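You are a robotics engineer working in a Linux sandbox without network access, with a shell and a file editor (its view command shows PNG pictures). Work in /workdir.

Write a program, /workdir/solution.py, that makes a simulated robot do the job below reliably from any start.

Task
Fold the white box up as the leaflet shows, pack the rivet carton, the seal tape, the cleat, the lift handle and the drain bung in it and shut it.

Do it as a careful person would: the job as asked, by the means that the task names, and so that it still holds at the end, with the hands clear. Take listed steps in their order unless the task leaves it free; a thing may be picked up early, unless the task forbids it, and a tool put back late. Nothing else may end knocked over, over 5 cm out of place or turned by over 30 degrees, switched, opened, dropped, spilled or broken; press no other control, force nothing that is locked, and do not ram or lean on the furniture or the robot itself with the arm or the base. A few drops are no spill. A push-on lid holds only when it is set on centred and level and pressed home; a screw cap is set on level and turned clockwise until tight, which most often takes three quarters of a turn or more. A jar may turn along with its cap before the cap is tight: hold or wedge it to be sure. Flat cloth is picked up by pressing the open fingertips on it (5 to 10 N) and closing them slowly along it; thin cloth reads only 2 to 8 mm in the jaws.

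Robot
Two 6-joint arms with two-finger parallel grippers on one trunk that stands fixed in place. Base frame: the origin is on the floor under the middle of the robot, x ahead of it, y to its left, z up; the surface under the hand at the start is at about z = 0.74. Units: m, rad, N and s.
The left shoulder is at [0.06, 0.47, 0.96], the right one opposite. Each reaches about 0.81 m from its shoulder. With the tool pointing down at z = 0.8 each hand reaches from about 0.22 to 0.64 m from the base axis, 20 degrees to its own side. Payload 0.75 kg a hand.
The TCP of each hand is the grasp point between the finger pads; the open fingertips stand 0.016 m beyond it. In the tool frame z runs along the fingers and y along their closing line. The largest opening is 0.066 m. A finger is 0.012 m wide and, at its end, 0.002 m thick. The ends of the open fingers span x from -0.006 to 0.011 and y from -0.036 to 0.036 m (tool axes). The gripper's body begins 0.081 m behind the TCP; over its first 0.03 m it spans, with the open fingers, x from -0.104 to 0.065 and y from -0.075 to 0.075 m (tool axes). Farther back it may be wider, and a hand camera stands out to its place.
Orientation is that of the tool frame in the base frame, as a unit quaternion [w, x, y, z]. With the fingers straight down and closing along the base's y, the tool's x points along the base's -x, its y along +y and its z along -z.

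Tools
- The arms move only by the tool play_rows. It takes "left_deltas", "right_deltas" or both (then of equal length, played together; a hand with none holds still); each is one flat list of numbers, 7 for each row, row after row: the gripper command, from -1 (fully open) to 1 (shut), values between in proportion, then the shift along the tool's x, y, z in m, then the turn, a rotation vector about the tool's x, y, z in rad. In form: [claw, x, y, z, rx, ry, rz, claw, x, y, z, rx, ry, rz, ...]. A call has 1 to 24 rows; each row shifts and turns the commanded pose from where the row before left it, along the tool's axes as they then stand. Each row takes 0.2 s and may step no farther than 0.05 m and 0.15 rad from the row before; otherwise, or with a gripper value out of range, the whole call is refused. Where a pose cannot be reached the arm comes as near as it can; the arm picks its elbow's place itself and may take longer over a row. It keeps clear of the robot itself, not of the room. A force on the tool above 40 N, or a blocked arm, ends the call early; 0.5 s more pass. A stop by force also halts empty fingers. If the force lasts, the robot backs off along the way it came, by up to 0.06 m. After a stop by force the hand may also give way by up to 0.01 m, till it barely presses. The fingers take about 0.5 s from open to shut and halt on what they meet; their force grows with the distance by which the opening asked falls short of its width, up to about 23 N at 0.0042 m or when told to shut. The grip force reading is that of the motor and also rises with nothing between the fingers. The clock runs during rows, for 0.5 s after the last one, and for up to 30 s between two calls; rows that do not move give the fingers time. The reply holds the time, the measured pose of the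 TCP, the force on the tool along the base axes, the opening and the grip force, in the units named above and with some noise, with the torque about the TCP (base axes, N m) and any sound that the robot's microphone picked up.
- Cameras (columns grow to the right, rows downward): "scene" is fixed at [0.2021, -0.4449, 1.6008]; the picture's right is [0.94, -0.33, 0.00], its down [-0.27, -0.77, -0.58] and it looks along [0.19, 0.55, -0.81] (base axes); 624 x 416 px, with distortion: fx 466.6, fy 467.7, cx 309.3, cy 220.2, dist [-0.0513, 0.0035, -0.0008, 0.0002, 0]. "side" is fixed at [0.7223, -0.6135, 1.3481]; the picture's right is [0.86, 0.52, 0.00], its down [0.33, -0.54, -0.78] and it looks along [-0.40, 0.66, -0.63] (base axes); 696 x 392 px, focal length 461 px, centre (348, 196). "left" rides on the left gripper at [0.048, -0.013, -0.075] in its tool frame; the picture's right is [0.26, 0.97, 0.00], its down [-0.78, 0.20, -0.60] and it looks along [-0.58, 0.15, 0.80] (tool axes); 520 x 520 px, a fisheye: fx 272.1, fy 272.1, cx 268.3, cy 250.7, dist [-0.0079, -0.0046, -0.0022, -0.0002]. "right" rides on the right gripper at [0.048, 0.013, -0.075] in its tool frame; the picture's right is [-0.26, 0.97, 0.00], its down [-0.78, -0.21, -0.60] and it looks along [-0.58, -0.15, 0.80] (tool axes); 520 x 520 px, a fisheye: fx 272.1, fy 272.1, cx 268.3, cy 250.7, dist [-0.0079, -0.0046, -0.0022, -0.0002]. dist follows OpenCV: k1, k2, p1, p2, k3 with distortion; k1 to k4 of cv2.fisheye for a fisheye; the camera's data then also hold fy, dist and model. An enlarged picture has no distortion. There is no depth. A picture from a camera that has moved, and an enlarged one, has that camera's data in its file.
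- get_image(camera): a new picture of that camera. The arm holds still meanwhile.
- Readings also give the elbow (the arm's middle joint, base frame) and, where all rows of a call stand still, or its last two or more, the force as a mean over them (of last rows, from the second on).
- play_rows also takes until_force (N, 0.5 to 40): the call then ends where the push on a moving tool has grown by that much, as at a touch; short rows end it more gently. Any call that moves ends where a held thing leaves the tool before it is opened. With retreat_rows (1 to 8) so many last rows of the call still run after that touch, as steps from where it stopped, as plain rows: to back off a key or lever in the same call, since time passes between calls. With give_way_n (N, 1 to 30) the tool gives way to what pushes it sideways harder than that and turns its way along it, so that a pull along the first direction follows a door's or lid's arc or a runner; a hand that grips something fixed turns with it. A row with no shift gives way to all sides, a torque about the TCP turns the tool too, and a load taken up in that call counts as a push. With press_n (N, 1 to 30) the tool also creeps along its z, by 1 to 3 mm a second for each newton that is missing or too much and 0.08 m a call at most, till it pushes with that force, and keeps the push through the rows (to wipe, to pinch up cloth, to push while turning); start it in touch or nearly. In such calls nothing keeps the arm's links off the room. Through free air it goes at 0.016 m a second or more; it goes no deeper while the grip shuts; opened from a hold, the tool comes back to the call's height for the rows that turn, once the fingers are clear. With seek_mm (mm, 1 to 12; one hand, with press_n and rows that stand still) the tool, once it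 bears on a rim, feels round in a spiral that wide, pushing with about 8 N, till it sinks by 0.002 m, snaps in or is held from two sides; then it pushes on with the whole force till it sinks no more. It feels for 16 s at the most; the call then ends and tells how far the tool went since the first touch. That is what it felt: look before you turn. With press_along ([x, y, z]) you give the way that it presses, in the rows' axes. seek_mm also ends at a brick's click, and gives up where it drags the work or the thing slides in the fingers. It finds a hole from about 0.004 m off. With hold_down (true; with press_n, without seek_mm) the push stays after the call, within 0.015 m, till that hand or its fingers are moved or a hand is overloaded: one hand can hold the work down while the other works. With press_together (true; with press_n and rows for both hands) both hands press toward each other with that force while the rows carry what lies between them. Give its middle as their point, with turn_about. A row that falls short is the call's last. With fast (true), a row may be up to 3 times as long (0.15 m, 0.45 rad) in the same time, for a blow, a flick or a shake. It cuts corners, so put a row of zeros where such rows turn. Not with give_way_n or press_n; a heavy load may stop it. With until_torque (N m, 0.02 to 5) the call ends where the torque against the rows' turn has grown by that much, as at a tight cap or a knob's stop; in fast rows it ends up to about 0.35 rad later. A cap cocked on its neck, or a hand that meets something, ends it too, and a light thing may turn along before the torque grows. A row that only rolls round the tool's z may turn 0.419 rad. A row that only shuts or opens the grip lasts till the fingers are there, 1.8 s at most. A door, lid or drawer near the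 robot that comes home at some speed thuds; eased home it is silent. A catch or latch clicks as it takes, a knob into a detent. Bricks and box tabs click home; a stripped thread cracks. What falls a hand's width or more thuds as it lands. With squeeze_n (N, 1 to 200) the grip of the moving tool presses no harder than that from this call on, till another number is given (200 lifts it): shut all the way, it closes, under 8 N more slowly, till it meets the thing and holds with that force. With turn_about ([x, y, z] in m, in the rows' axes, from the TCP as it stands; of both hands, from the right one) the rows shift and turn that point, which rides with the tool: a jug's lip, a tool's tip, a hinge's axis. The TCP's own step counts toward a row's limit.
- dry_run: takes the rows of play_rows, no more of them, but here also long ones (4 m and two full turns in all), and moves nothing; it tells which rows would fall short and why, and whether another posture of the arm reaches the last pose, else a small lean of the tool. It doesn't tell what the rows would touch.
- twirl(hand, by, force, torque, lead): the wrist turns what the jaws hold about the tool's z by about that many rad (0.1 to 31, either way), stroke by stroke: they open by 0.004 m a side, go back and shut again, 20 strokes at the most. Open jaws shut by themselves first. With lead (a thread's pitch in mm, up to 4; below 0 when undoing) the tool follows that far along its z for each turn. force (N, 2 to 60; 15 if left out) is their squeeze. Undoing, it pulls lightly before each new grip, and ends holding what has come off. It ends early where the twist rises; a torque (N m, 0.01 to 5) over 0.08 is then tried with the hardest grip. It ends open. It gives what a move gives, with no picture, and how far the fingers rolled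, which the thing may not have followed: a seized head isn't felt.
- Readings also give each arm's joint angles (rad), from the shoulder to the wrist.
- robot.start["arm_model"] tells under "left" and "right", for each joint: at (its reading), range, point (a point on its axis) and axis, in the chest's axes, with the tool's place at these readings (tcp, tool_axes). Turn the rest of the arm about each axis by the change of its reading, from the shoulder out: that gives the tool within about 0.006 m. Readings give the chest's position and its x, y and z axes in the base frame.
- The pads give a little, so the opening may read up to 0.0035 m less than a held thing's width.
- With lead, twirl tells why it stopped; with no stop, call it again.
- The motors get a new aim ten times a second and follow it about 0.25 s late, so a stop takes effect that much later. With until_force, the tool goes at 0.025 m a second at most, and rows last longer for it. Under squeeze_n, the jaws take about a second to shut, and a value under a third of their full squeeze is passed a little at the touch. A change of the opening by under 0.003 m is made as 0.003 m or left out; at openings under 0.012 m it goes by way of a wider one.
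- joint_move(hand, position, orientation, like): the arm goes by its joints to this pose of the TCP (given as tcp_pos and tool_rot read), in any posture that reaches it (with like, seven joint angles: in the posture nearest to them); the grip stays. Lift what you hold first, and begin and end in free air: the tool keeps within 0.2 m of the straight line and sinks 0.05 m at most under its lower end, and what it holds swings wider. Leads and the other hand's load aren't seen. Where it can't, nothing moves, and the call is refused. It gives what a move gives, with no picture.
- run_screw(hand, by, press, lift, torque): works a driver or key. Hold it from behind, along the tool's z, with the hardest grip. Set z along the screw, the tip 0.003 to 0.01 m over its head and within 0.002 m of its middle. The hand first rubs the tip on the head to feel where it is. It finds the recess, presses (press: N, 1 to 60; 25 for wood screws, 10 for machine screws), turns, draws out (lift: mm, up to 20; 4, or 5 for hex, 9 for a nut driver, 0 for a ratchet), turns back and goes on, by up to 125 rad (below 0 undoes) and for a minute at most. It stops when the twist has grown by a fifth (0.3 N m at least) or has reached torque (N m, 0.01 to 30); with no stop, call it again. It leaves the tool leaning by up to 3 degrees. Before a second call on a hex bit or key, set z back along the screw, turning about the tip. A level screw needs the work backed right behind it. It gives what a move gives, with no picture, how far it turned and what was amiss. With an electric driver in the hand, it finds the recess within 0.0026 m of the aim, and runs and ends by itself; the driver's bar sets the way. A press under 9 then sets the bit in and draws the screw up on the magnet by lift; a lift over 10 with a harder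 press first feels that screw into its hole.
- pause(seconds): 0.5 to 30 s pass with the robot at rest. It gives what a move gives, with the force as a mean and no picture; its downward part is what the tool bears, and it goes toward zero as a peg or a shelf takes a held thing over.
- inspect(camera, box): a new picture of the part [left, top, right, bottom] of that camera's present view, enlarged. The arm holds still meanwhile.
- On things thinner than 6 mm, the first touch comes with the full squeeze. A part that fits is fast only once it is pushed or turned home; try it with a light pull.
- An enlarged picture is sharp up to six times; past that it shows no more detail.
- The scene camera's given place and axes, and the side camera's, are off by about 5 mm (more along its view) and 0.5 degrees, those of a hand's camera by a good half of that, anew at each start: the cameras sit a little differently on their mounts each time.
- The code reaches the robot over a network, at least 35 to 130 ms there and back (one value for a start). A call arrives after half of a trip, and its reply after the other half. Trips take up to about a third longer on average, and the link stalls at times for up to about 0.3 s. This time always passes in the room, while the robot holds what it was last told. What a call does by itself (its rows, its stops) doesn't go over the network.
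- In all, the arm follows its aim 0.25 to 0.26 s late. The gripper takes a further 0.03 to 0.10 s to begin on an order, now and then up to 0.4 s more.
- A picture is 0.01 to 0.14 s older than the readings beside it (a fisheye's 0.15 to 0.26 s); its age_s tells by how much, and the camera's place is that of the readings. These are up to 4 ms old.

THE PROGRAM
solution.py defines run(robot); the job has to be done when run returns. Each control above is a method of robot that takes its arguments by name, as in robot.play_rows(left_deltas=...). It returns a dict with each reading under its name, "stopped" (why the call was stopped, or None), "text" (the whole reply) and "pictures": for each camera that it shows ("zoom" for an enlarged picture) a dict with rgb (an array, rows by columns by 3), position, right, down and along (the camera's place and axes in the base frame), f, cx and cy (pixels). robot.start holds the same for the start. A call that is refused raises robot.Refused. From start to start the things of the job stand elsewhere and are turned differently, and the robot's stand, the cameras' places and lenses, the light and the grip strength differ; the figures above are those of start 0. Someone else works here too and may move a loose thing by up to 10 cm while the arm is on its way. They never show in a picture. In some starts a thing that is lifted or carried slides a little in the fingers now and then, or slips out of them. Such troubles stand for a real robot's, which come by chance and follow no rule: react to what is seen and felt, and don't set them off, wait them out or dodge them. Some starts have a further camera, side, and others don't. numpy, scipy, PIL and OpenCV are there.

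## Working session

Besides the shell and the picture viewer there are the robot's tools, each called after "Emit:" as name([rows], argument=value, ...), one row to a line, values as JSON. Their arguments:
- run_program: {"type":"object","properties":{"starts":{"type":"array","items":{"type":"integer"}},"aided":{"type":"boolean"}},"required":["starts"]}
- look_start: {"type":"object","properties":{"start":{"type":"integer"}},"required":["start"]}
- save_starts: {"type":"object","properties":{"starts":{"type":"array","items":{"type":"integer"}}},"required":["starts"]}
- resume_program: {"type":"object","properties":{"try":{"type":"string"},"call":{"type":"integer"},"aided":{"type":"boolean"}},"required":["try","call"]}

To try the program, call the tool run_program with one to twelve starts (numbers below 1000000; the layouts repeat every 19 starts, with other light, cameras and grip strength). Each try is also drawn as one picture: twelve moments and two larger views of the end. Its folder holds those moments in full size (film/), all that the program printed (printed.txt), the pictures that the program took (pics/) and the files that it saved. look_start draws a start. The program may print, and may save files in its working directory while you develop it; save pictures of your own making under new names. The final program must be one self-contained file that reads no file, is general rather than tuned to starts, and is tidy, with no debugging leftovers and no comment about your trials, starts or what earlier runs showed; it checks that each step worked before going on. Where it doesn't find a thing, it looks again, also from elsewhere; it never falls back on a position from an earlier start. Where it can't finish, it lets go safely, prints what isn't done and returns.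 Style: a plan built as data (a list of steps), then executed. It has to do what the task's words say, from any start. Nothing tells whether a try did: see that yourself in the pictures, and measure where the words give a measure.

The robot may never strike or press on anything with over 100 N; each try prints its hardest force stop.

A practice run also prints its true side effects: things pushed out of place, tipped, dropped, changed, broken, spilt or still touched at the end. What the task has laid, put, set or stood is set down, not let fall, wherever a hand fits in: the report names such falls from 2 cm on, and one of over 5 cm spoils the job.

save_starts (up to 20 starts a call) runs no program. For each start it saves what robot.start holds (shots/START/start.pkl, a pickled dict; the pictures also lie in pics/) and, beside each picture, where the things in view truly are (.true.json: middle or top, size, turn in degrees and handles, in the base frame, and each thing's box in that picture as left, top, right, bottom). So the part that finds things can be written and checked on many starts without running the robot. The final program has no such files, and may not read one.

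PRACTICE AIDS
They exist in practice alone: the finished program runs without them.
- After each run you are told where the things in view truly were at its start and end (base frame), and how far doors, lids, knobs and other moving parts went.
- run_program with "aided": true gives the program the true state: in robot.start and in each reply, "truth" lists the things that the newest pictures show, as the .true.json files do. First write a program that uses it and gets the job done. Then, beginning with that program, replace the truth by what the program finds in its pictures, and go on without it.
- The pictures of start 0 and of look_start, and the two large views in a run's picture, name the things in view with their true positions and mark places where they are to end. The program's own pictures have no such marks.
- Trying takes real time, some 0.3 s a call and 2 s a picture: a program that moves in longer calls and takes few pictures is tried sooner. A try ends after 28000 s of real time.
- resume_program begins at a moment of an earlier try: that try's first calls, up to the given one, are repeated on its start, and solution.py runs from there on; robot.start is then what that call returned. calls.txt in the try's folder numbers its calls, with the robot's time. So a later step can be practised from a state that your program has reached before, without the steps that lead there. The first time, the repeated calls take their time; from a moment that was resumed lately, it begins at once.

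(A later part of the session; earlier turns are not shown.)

View /workdir/pics/a.png

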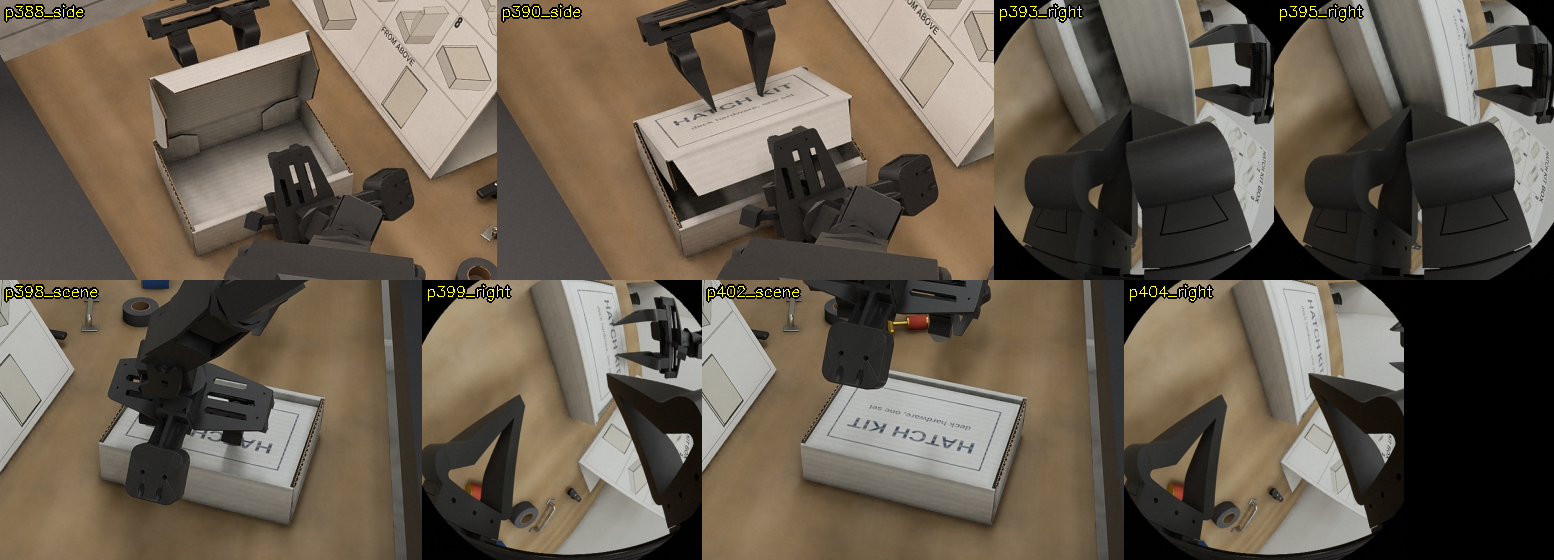

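```bash
cd /workdir; sed -i 's/Goal(\[0.30, -0.28, 1.0\], DOWN, OPEN)/Goal([0.27, -0.40, 1.03], DOWN, OPEN)/' dev/job.py
cat > dev/e16.py <<'E'
def experiment(j):
    rig = j.rig
    j.survey(); snap('survey')
    T = {t['name']: t for e in rig.robot.log for t in e.get('truth') or []}
    for p, tilt, heading, side in (((0.36, -0.24, 0.17), 0, 0, 180), ((0.46, -0.32, 0.17), 0, 0, -110), ((0.46, -0.08, 0.17), 15, 45, 100)):
        rig.move(speed=0.2, rest=2, right=Goal(np.array(p) + [0, 0, TABLE], aim(lean(tilt, heading), x=level(side))))
        rig.look('right')
    for n in ('rivet carton', 'seal tape', 'cleat', 'lift handle', 'drain bung'):
        c = np.array(T[n]['centre']); d = c - shoulder('right'); h = np.degrees(np.arctan2(d[1], d[0]))
        z = lean(np.clip((np.hypot(*d[:2]) - 0.55) * 250, 0, 60), h)
        rig.move(speed=0.2, rest=2, right=Goal(c - 0.085 * z / -z[2], aim(z, x=level(h + 180))))
        rig.look('right', c, 0.065)
E
python3 dev/mk.py e16
```

```text
(no output)
```

Emit:
run_program(starts=[9,3], aided=true)

```text
start 9: the program ran to its end; ended at 64 s after 39 calls; force stops 0; side effects: none; picture: runs/051_start9/film.png
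truly, at the start (base frame, m): white box middle [0.275, 0.279, 0.741], turned -27.0 degrees; rivet carton middle [0.364, -0.12, 0.75], turned 20.0 degrees; white box inside top [0.276, 0.28, 0.743], turned -27.0 degrees; seal tape middle [0.525, -0.033, 0.749], turned 166.0 degrees; cleat middle [0.623, 0.074, 0.749], turned -3.0 degrees; lift handle middle [0.476, 0.068, 0.75], turned 15.0 degrees; drain bung middle [0.353, 0.027, 0.75], turned 4.0 degrees; lamp rocker middle [0.32, -0.18, 0.759], turned -87.0 degrees; white box right front ear middle [0.342, 0.13, 0.741], turned to -0.0 degrees (shut 90.0, open 0.0); lamp rocker middle [0.32, -0.236, 0.759], turned -94.0 degrees; voltmeter middle [0.405, -0.195, 0.754], turned -86.0 degrees; white box inner wall middle [0.205, 0.139, 0.741], turned to -0.0 degrees (shut 90.0, open 0.0); white box wall top middle [0.217, 0.163, 0.741], turned to -0.0 degrees (shut 90.0, open 0.0); white box front wall middle [0.23, 0.188, 0.741], turned to -0.0 degrees (shut 90.0, open 0.0); cube relay middle [0.48, -0.205, 0.758], turned -85.0 degrees; lamp rocker middle [0.32, -0.292, 0.759], turned -88.0 degrees
truly, at the end (base frame, m): white box middle [0.275, 0.279, 0.741], turned -27.0 degrees; rivet carton middle [0.364, -0.12, 0.75], turned 20.0 degrees; white box inside top [0.276, 0.28, 0.743], turned -27.0 degrees; seal tape middle [0.525, -0.033, 0.749], turned 166.0 degrees; cleat middle [0.623, 0.074, 0.749], turned -3.0 degrees; lift handle middle [0.476, 0.068, 0.75], turned 15.0 degrees; drain bung middle [0.353, 0.027, 0.75], turned 4.0 degrees; cube relay middle [0.48, -0.205, 0.758], turned -85.0 degrees; lamp rocker middle [0.32, -0.18, 0.759], turned -87.0 degrees; lamp rocker middle [0.32, -0.236,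 0.759], turned -94.0 degrees; white box right front ear middle [0.342, 0.13, 0.741], turned to -0.0 degrees (shut 90.0, open 0.0); lamp rocker middle [0.32, -0.292, 0.759], turned -88.0 degrees; white box right side middle [0.388, 0.222, 0.741], turned to 0.0 degrees (shut 90.0, open 0.0); white box left back ear middle [0.208, 0.425, 0.741], turned to 0.0 degrees (shut 90.0, open 0.0); white box back wall middle [0.321, 0.369, 0.741], turned to -0.0 degrees (shut 90.0, open 0.0); white box left lid wing middle [0.262, 0.51, 0.741], turned to 0.0 degrees (shut 90.0, open 0.0)
truly, parts that move: white box right front ear turns from 90 (shut) to 0 (open) degrees: -0 at the start, -0 to -0 on the way, -0 at the end; white box inner wall turns from 90 (shut) to 0 (open) degrees: -0 at the start, -0 to -0 on the way, -0 at the end; white box wall top turns from 90 (shut) to 0 (open) degrees: -0 at the start, -0 to -0 on the way, -0 at the end; white box front wall turns from 90 (shut) to 0 (open) degrees: -0 at the start, -0 to -0 on the way, -0 at the end; white box left back ear turns from 90 (shut) to 0 (open) degrees: 0 at the start, 0 to 0 on the way, 0 at the end; white box back wall turns from 90 (shut) to 0 (open) degrees: -0 at the start, -0 to -0 on the way, -0 at the end; white box left lid wing turns from 90 (shut) to 0 (open) degrees: 0 at the start, 0 to 0 on the way, 0 at the end; white box lid turns from 90 (shut) to 0 (open) degrees: 0 at the start, 0 to 0 on the way, 0 at the end

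start 3: the program ran to its end; ended at 68 s after 45 calls; force stops 0; side effects: none; picture: runs/051_start3/film.png
truly, at the start (base frame, m): white box middle [0.336, 0.142, 0.741], turned 24.0 degrees; rivet carton middle [0.4, -0.235, 0.75], turned 0.0 degrees; white box inside top [0.336, 0.144, 0.743], turned 24.0 degrees; seal tape middle [0.334, -0.148, 0.749], turned 163.0 degrees; cleat middle [0.498, -0.054, 0.749], turned -15.0 degrees; lift handle middle [0.548, -0.193, 0.75], turned 118.0 degrees; drain bung middle [0.45, -0.172, 0.75], turned -18.0 degrees; white box right side middle [0.451, 0.194, 0.741], turned to 0.0 degrees (shut 90.0, open 0.0); lamp rocker middle [0.32, -0.28, 0.759], turned -87.0 degrees; white box front wall middle [0.378, 0.05, 0.741], turned to -0.0 degrees (shut 90.0, open 0.0); white box right front ear middle [0.493, 0.101, 0.741], turned to -0.0 degrees (shut 90.0, open 0.0); voltmeter middle [0.405, -0.295, 0.754], turned -86.0 degrees; white box back wall middle [0.295, 0.235, 0.741], turned to -0.0 degrees (shut 90.0, open 0.0); white box wall top middle [0.389, 0.025, 0.741], turned to -0.0 degrees (shut 90.0, open 0.0); white box right back ear middle [0.41, 0.286, 0.741], turned to 0.0 degrees (shut 90.0, open 0.0); white box inner wall middle [0.401, 0.0, 0.741], turned to -0.0 degrees (shut 90.0, open 0.0)
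truly, at the end (base frame, m): white box middle [0.336, 0.142, 0.741], turned 24.0 degrees; rivet carton middle [0.4, -0.235, 0.75], turned 0.0 degrees; white box inside top [0.336, 0.144, 0.743], turned 24.0 degrees; seal tape middle [0.334, -0.148, 0.749], turned 163.0 degrees; cleat middle [0.498, -0.054, 0.749], turned -15.0 degrees; lift handle middle [0.548, -0.193, 0.75], turned 118.0 degrees; drain bung middle [0.45, -0.172, 0.75], turned -18.0 degrees; cube relay middle [0.48, -0.305, 0.758], turned -85.0 degrees; voltmeter middle [0.405, -0.295, 0.754], turned -86.0 degrees; lamp rocker middle [0.32, -0.28, 0.759], turned -87.0 degrees; white box inner wall middle [0.401, 0.0, 0.741], turned to -0.0 degrees (shut 90.0, open 0.0); cube relay middle [0.48, -0.371, 0.758], turned -93.0 degrees; power outlet barrel middle [0.405, -0.37, 0.76], turned -90.0 degrees; white box wall top middle [0.389, 0.025, 0.741], turned to -0.0 degrees (shut 90.0, open 0.0); lamp rocker middle [0.32, -0.336, 0.759], turned -94.0 degrees; white box front wall middle [0.378, 0.05, 0.741], turned to -0.0 degrees (shut 90.0, open 0.0)
truly, parts that move: white box right side turns from 90 (shut) to 0 (open) degrees: 0 at the start, 0 to 0 on the way, 0 at the end; white box front wall turns from 90 (shut) to 0 (open) degrees: -0 at the start, -0 to -0 on the way, -0 at the end; white box right front ear turns from 90 (shut) to 0 (open) degrees: -0 at the start, -0 to -0 on the way, -0 at the end; white box back wall turns from 90 (shut) to 0 (open) degrees: -0 at the start, -0 to -0 on the way, -0 at the end; white box wall top turns from 90 (shut) to 0 (open) degrees: -0 at the start, -0 to -0 on the way, -0 at the end; white box right back ear turns from 90 (shut) to 0 (open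) degrees: 0 at the start, 0 to 0 on the way, 0 at the end; white box inner wall turns from 90 (shut) to 0 (open) degrees: -0 at the start, -0 to -0 on the way, -0 at the end; white box lid flap turns from 90 (shut) to 0 (open) degrees: 0 at the start, 0 to 0 on the way, 0 at the end
```

```bash
cd /workdir; cat runs/05[12]*/out.txt; python3 dev/mont.py 6 300 $(ls runs/051*/p[0-9]*.jpg | tail -6) $(ls runs/052*/p[0-9]*.jpg | tail -6)
```

```text
  ?? call 23 (-1, 'right joints', 0) survey
0.7523903250694275 ['scene', 'side', 'left', 'left', 'left', 'left', 'left', 'left', 'right', 'right', 'right', 'right', 'right', 'right'] [335.4 143.5] 24.36773395074949
== snap 29 survey t=44.8
== snap 45 end t=68.3
  ?? call 23 (-2, 'right joints', 0) survey
0.7083214521408081 ['scene', 'side', 'left', 'left', 'left', 'left', 'left', 'left', 'right', 'right', 'right', 'right'] [270.  277.4] -27.047931460787943
== snap 29 survey t=44.8
  ?? call 40 (-9, 'right joints', 0) 
  File "solution.py", line 1472, in experiment
    rig.move(speed=0.2, rest=2, right=Goal(c - 0.085 * z / -z[2], aim(z, x=level(h + 180))))
  File "solution.py", line 1449, in move_checked
    return _move(self, speed, rest, trims, squeeze, **paths)
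  File "solution.py", line 780, in move
    raise Trouble(f"the {h} wrist cannot turn that far")
<run_path>.Trouble: the right wrist cannot turn that far

== snap 39 end t=63.9ls: cannot access 'runs/052*/p[0-9]*.jpg': No such file or directory
```

View /workdir/pics/a.png

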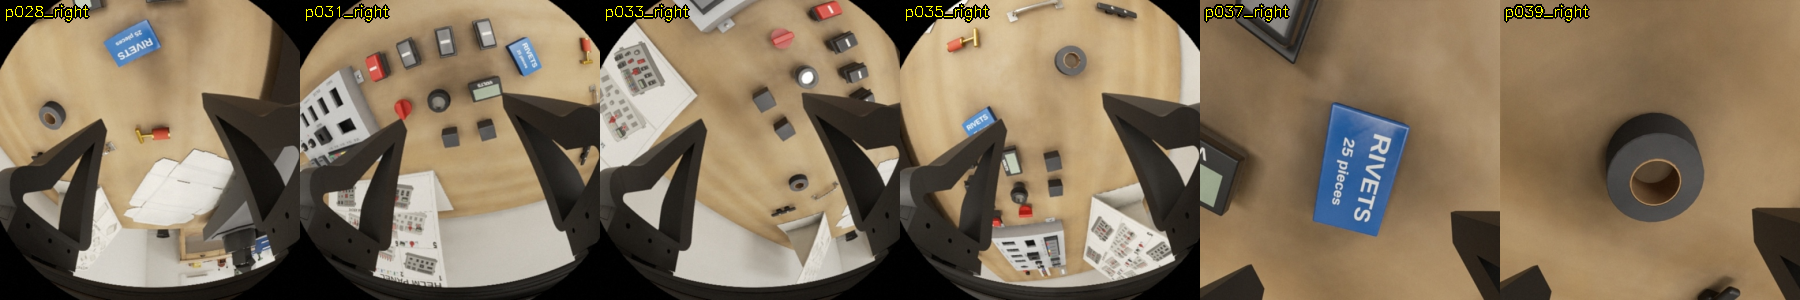

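```bash
cd /workdir; python3 dev/mont.py 3 420 $(ls runs/051_start3/p[0-9]*.jpg | tail -3) runs/051_start3/p00[23]*.jpg runs/051_start9/p00[23]*.jpg
```

```text
(no output)
```

View /workdir/pics/a.png

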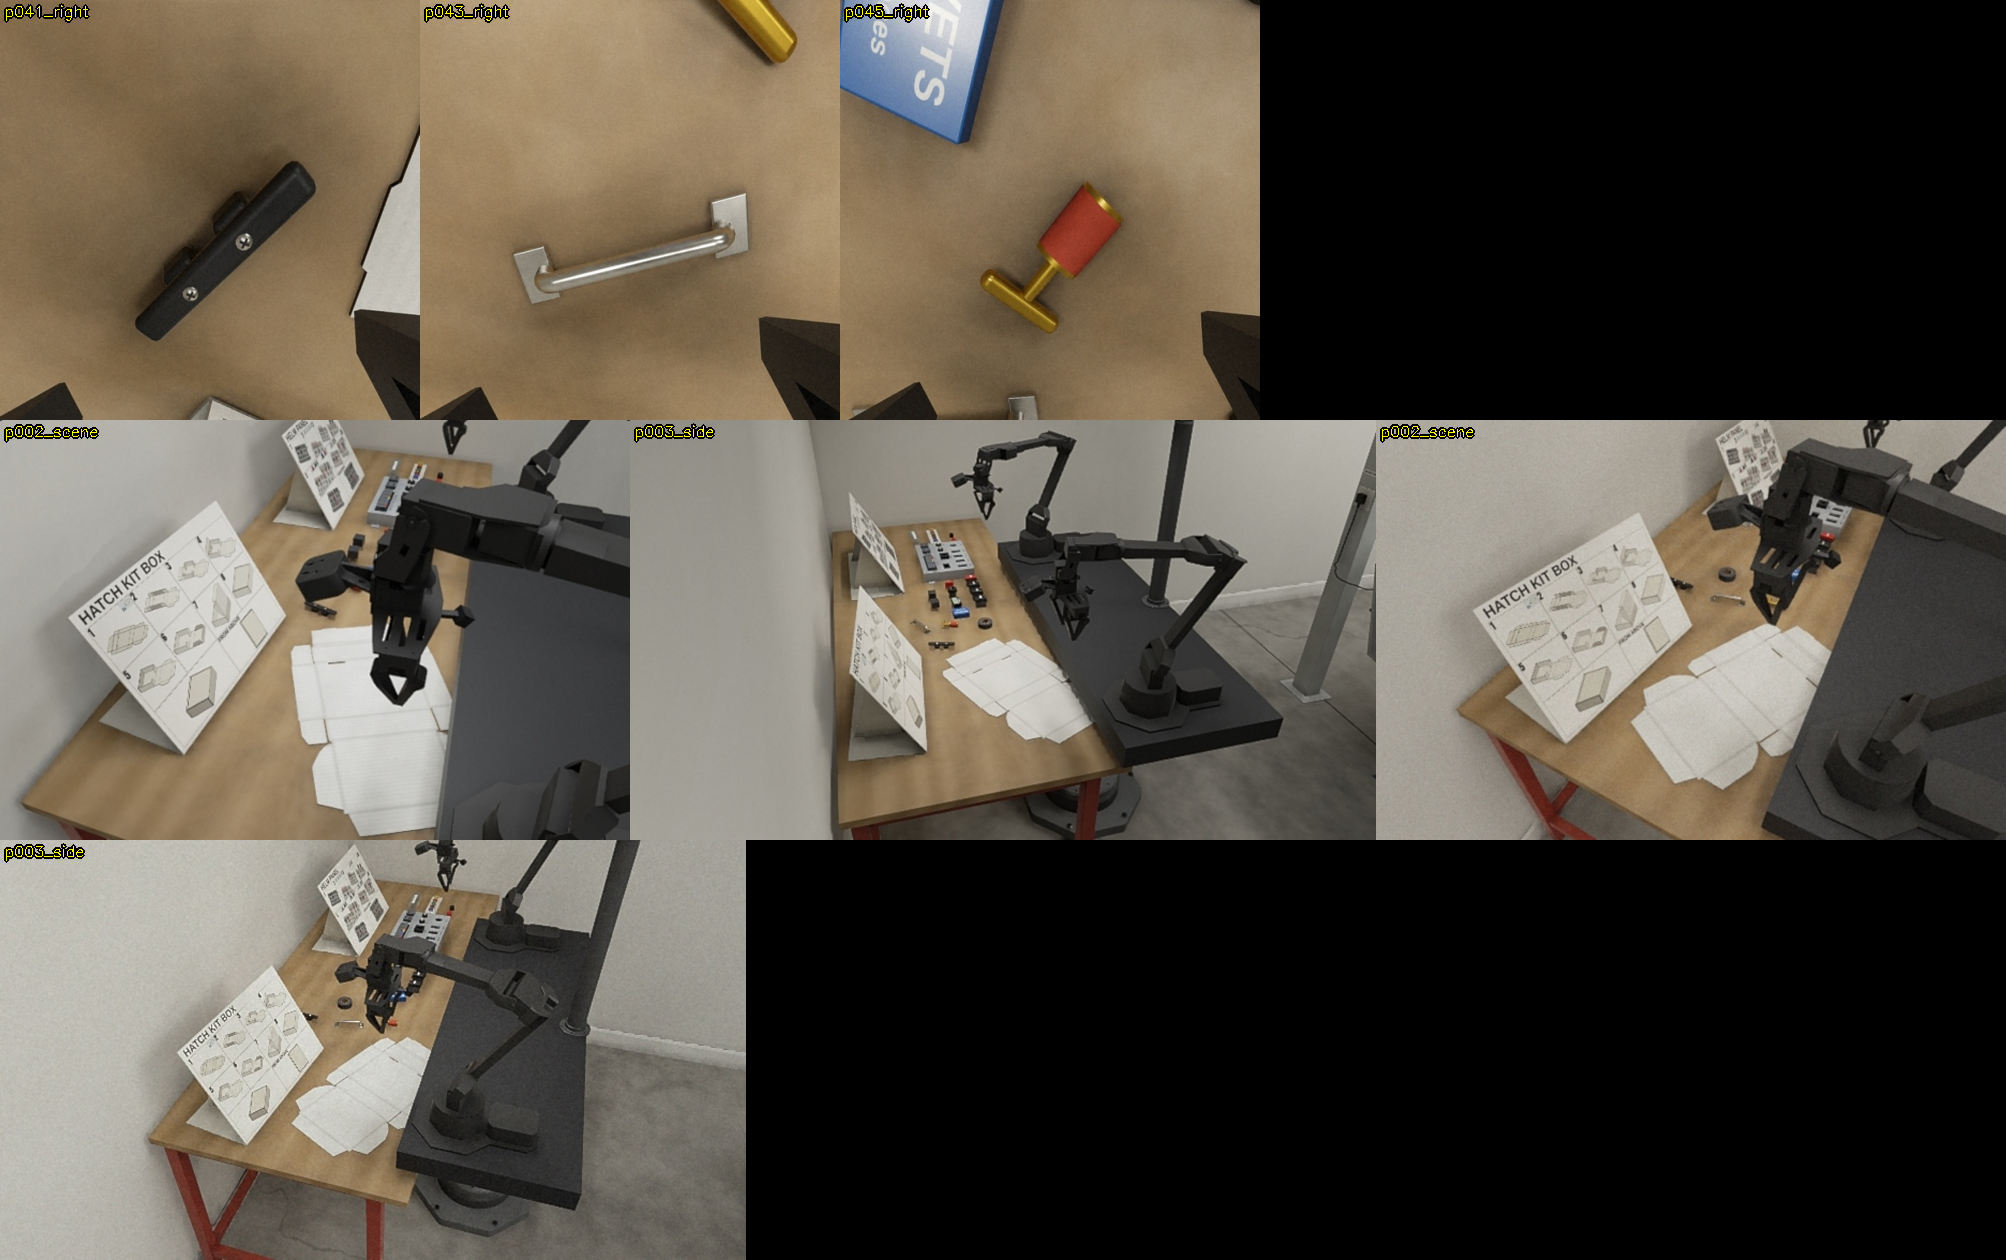

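```bash
cd /workdir; cat > dev/things.py <<'E'


# ---------------------------------------------------------------- the things to pack and how they are seen
def ramp(x, zero, one):
    return np.clip((x - zero) / (one - zero), 0, 1).astype(np.float32)


def colours(view):
    """How much (0 to 1) each pixel is of each colour, judged against the table's wood."""
    r, g, b = np.log(cv2.GaussianBlur(view.rgb.astype(np.float32), (0, 0), 0.9) + 4).transpose(2, 0, 1)
    brown = (r - g > 0.08) & (r - g < 0.5) & (g - b > 0.15) & (g - b < 0.8) & (g > 3.8)
    if brown.sum() < 500:
        brown = g > 0
    red, blue, light = (c - np.median(c[brown]) for c in (r - g, b - g, g))
    plain = ramp(blue - red, 1.0, 0.8) * ramp(blue - red, 0.16, 0.34)
    return {"wood": ramp(np.abs(blue - red), 0.3, 0.2) * ramp(np.abs(red), 0.2, 0.12) * ramp(light, -1.1, -0.9),
            "blue": ramp(blue - red, 0.75, 1.0) * ramp(light, -1.1, -0.8), "red": ramp(red, 0.25, 0.5),
            "brass": ramp(blue, -0.25, -0.55) * ramp(red, 0.4, 0.25), "grey": plain * ramp(light, -0.4, -0.1),
            "dark": ramp(light - 0.8 * np.minimum(blue - red, 0.5), -0.45, -0.75) * ramp(blue - red, 1.1, 0.9)}


def clear_of_hand(view):
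    """The pixels of a hand camera's picture that neither the open fingers nor the lens's rim cover."""
    mask, mount = np.zeros(view.rgb.shape[:2], np.uint8), view.mount
    cv2.circle(mask, view.c.astype(int), int(0.95 * view.f[0]), 1, -1)
    mask[int(view.c[1] + 0.7 * view.f[1]):] = 0
    for s in (-1, 1):
        corners = view.lens(((FINGER + [0, OPEN / 2, 0]) * [1, s, 1] - mount[:3, 3]) @ mount[:3, :3])
        cv2.fillConvexPoly(mask, cv2.convexHull(corners.astype(np.int32)), 0)
    return cv2.erode(mask, np.ones((9, 9))).astype(np.float32)


class Thing:
    """A thing to pack: its looks from above (colour, x, length, width in mm; no width for a ring) and its grip."""

    def __init__(self, name, size, seen_at, parts):
        self.name, self.size, self.seen_at, self.parts = name, np.array(size) / 1000, seen_at / 1000, parts
        self.t = None

    def pattern(self, colour, yaw, cell):
        """Weights that are positive on the parts of that colour and negative round them."""
        x, y, _ = (table_grid((0, 0), round(0.064 / cell) * cell, cell, 0) @ rz(yaw) * 1000).transpose(2, 0, 1)
        out = np.min([np.maximum(np.abs(x - at) - length / 2, np.abs(y) - width / 2) if width
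                      else np.abs(np.hypot(x, y) - at) - length / 2 for c, at, length, width in self.parts if c == colour], 0)
        on, beside = ramp(out, 1, -1), ramp(out, 0, 4) * ramp(out, 12, 8)
        return on / on.sum() - beside / beside.sum()

    def seek(self, views, centre, half, cell, yaws):
        """How well (0 to 1) the thing is seen at its likeliest place near centre, and that place."""
        k = round(0.064 / cell)
        grid = table_grid(centre, round(half / cell + k) * cell, cell, TABLE + self.seen_at)
        seen, total = {part[0]: 0 for part in self.parts}, 0.1
        for v in views:
            ray, px = v.t[:3, 3] - grid, v.project(grid)
            weight = (sample(v.clear, px) * ray[..., 2] ** 4 / (ray ** 2).sum(-1) ** 3).astype(np.float32)
            seen, total = {c: seen[c] + weight * sample(v.colours[c], px) for c in seen}, total + weight
        best = (-1, None)
        for yaw in yaws:
            scores = [cv2.matchTemplate(seen[c] / total, self.pattern(c, yaw, cell), cv2.TM_CCORR) for c in seen]
            _, score, _, (i, j) = cv2.minMaxLoc(np.prod(np.maximum(scores, 0), 0) ** (1 / len(scores)))
            if score > best[0]:
                best = score, pose([*grid[j + k, i + k, :2], TABLE], rz(yaw))
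        self.dbg = seen, total
        return best


THINGS = [
    ("rivet carton", (56, 38, 20), 14, [("blue", 0, 56, 38)]),
    ("seal tape", (50, 50, 19), 15, [("dark", 18.5, 13, 0)]),
    ("cleat", (86, 18, 19), 15, [("dark", 0, 86, 13)]),
    ("lift handle", (94, 22, 22), 15, [("grey", 0, 84, 8), ("grey", -39, 13, 20), ("grey", 39, 13, 20)]),
    ("drain bung", (54, 38, 20), 9, [("red", 14, 24, 20), ("brass", -23, 8, 38), ("brass", -10, 20, 6)]),
]
E
echo "base vision body things rig moves job" > dev/parts.txt
cat > /tmp/t.py <<'E'
exec(open('/workdir/dev/vt.py').read())
import sys
ims=[]
for run in ('051_start9','051_start3'):
    j,log=load(run); cal=j.rig.cal; V=[]
    for n,e in log.items():
        if e['kind']=='pic' and n<=35:
            v=view_of(run,e); v.t=cal.camera(e['name'],e['q'],e['given']); v.colours=colours(v)
            if e['name'] in HANDS: v.mount=cal.mount[e['name']]; v.clear=clear_of_hand(v)
            V.append(v)
    T={t['name']:t for e in log.values() for t in e.get('truth') or []}
    H=[v for v in V if v.name in HANDS]; M={}
    for a in THINGS:
        th=Thing(*a); t0=time.time(); s,t=th.seek(H,(.46,-.1),.3,.002,np.radians(np.arange(0,360,10)))
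        tr=T[th.name]; print(th.name,round(s,2),((t[:2,3]-tr['centre'][:2])*1000).round(),round(np.degrees(np.arctan2(t[1,0],t[0,0]))),tr['yaw'],round(time.time()-t0,1))
        for c in th.dbg[0]: M[c]=th.dbg[0][c]/th.dbg[1]
    col=dict(blue=(255,0,0),dark=(0,255,0),grey=(200,200,200),red=(0,0,255),brass=(0,200,255))
    ims.append(np.clip(sum(M[c][...,None]*np.array(col[c]) for c in M),0,255).astype(np.uint8)[::-1])
    g=j.rig.ground.grid; w=sum((sample(v.colours['wood'],v.project(g))>.5)*((g-v.t[:3,3])@v.t[:3,2]>.03)*(sample(v.clear,v.project(g)) if v.name in HANDS else 1) for v in V)
    ims.append(cv2.cvtColor(np.uint8(np.clip(w*60,0,255))[::-1],cv2.COLOR_GRAY2BGR))
sheet(ims,480)
E
python3 /tmp/t.py
```

```text
rivet carton 0.61 [-6. -2.] 20 20.0 0.3
seal tape 0.54 [-9. -5.] 0 166.0 0.3
cleat 0.65 [-7. -6.] 0 -3.0 0.3
lift handle 0.43 [  92. -456.] 90 15.0 0.3
drain bung 0.69 [-5. -1.] 180 4.0 0.4
rivet carton 0.66 [0. 1.] 0 0.0 0.3
seal tape 0.73 [0. 0.] 0 163.0 0.3
cleat 0.73 [0. 0.] 170 -15.0 0.3
lift handle 0.35 [-138.  -75.] 90 118.0 0.3
drain bung 0.69 [0. 0.] 160 -18.0 0.3
```

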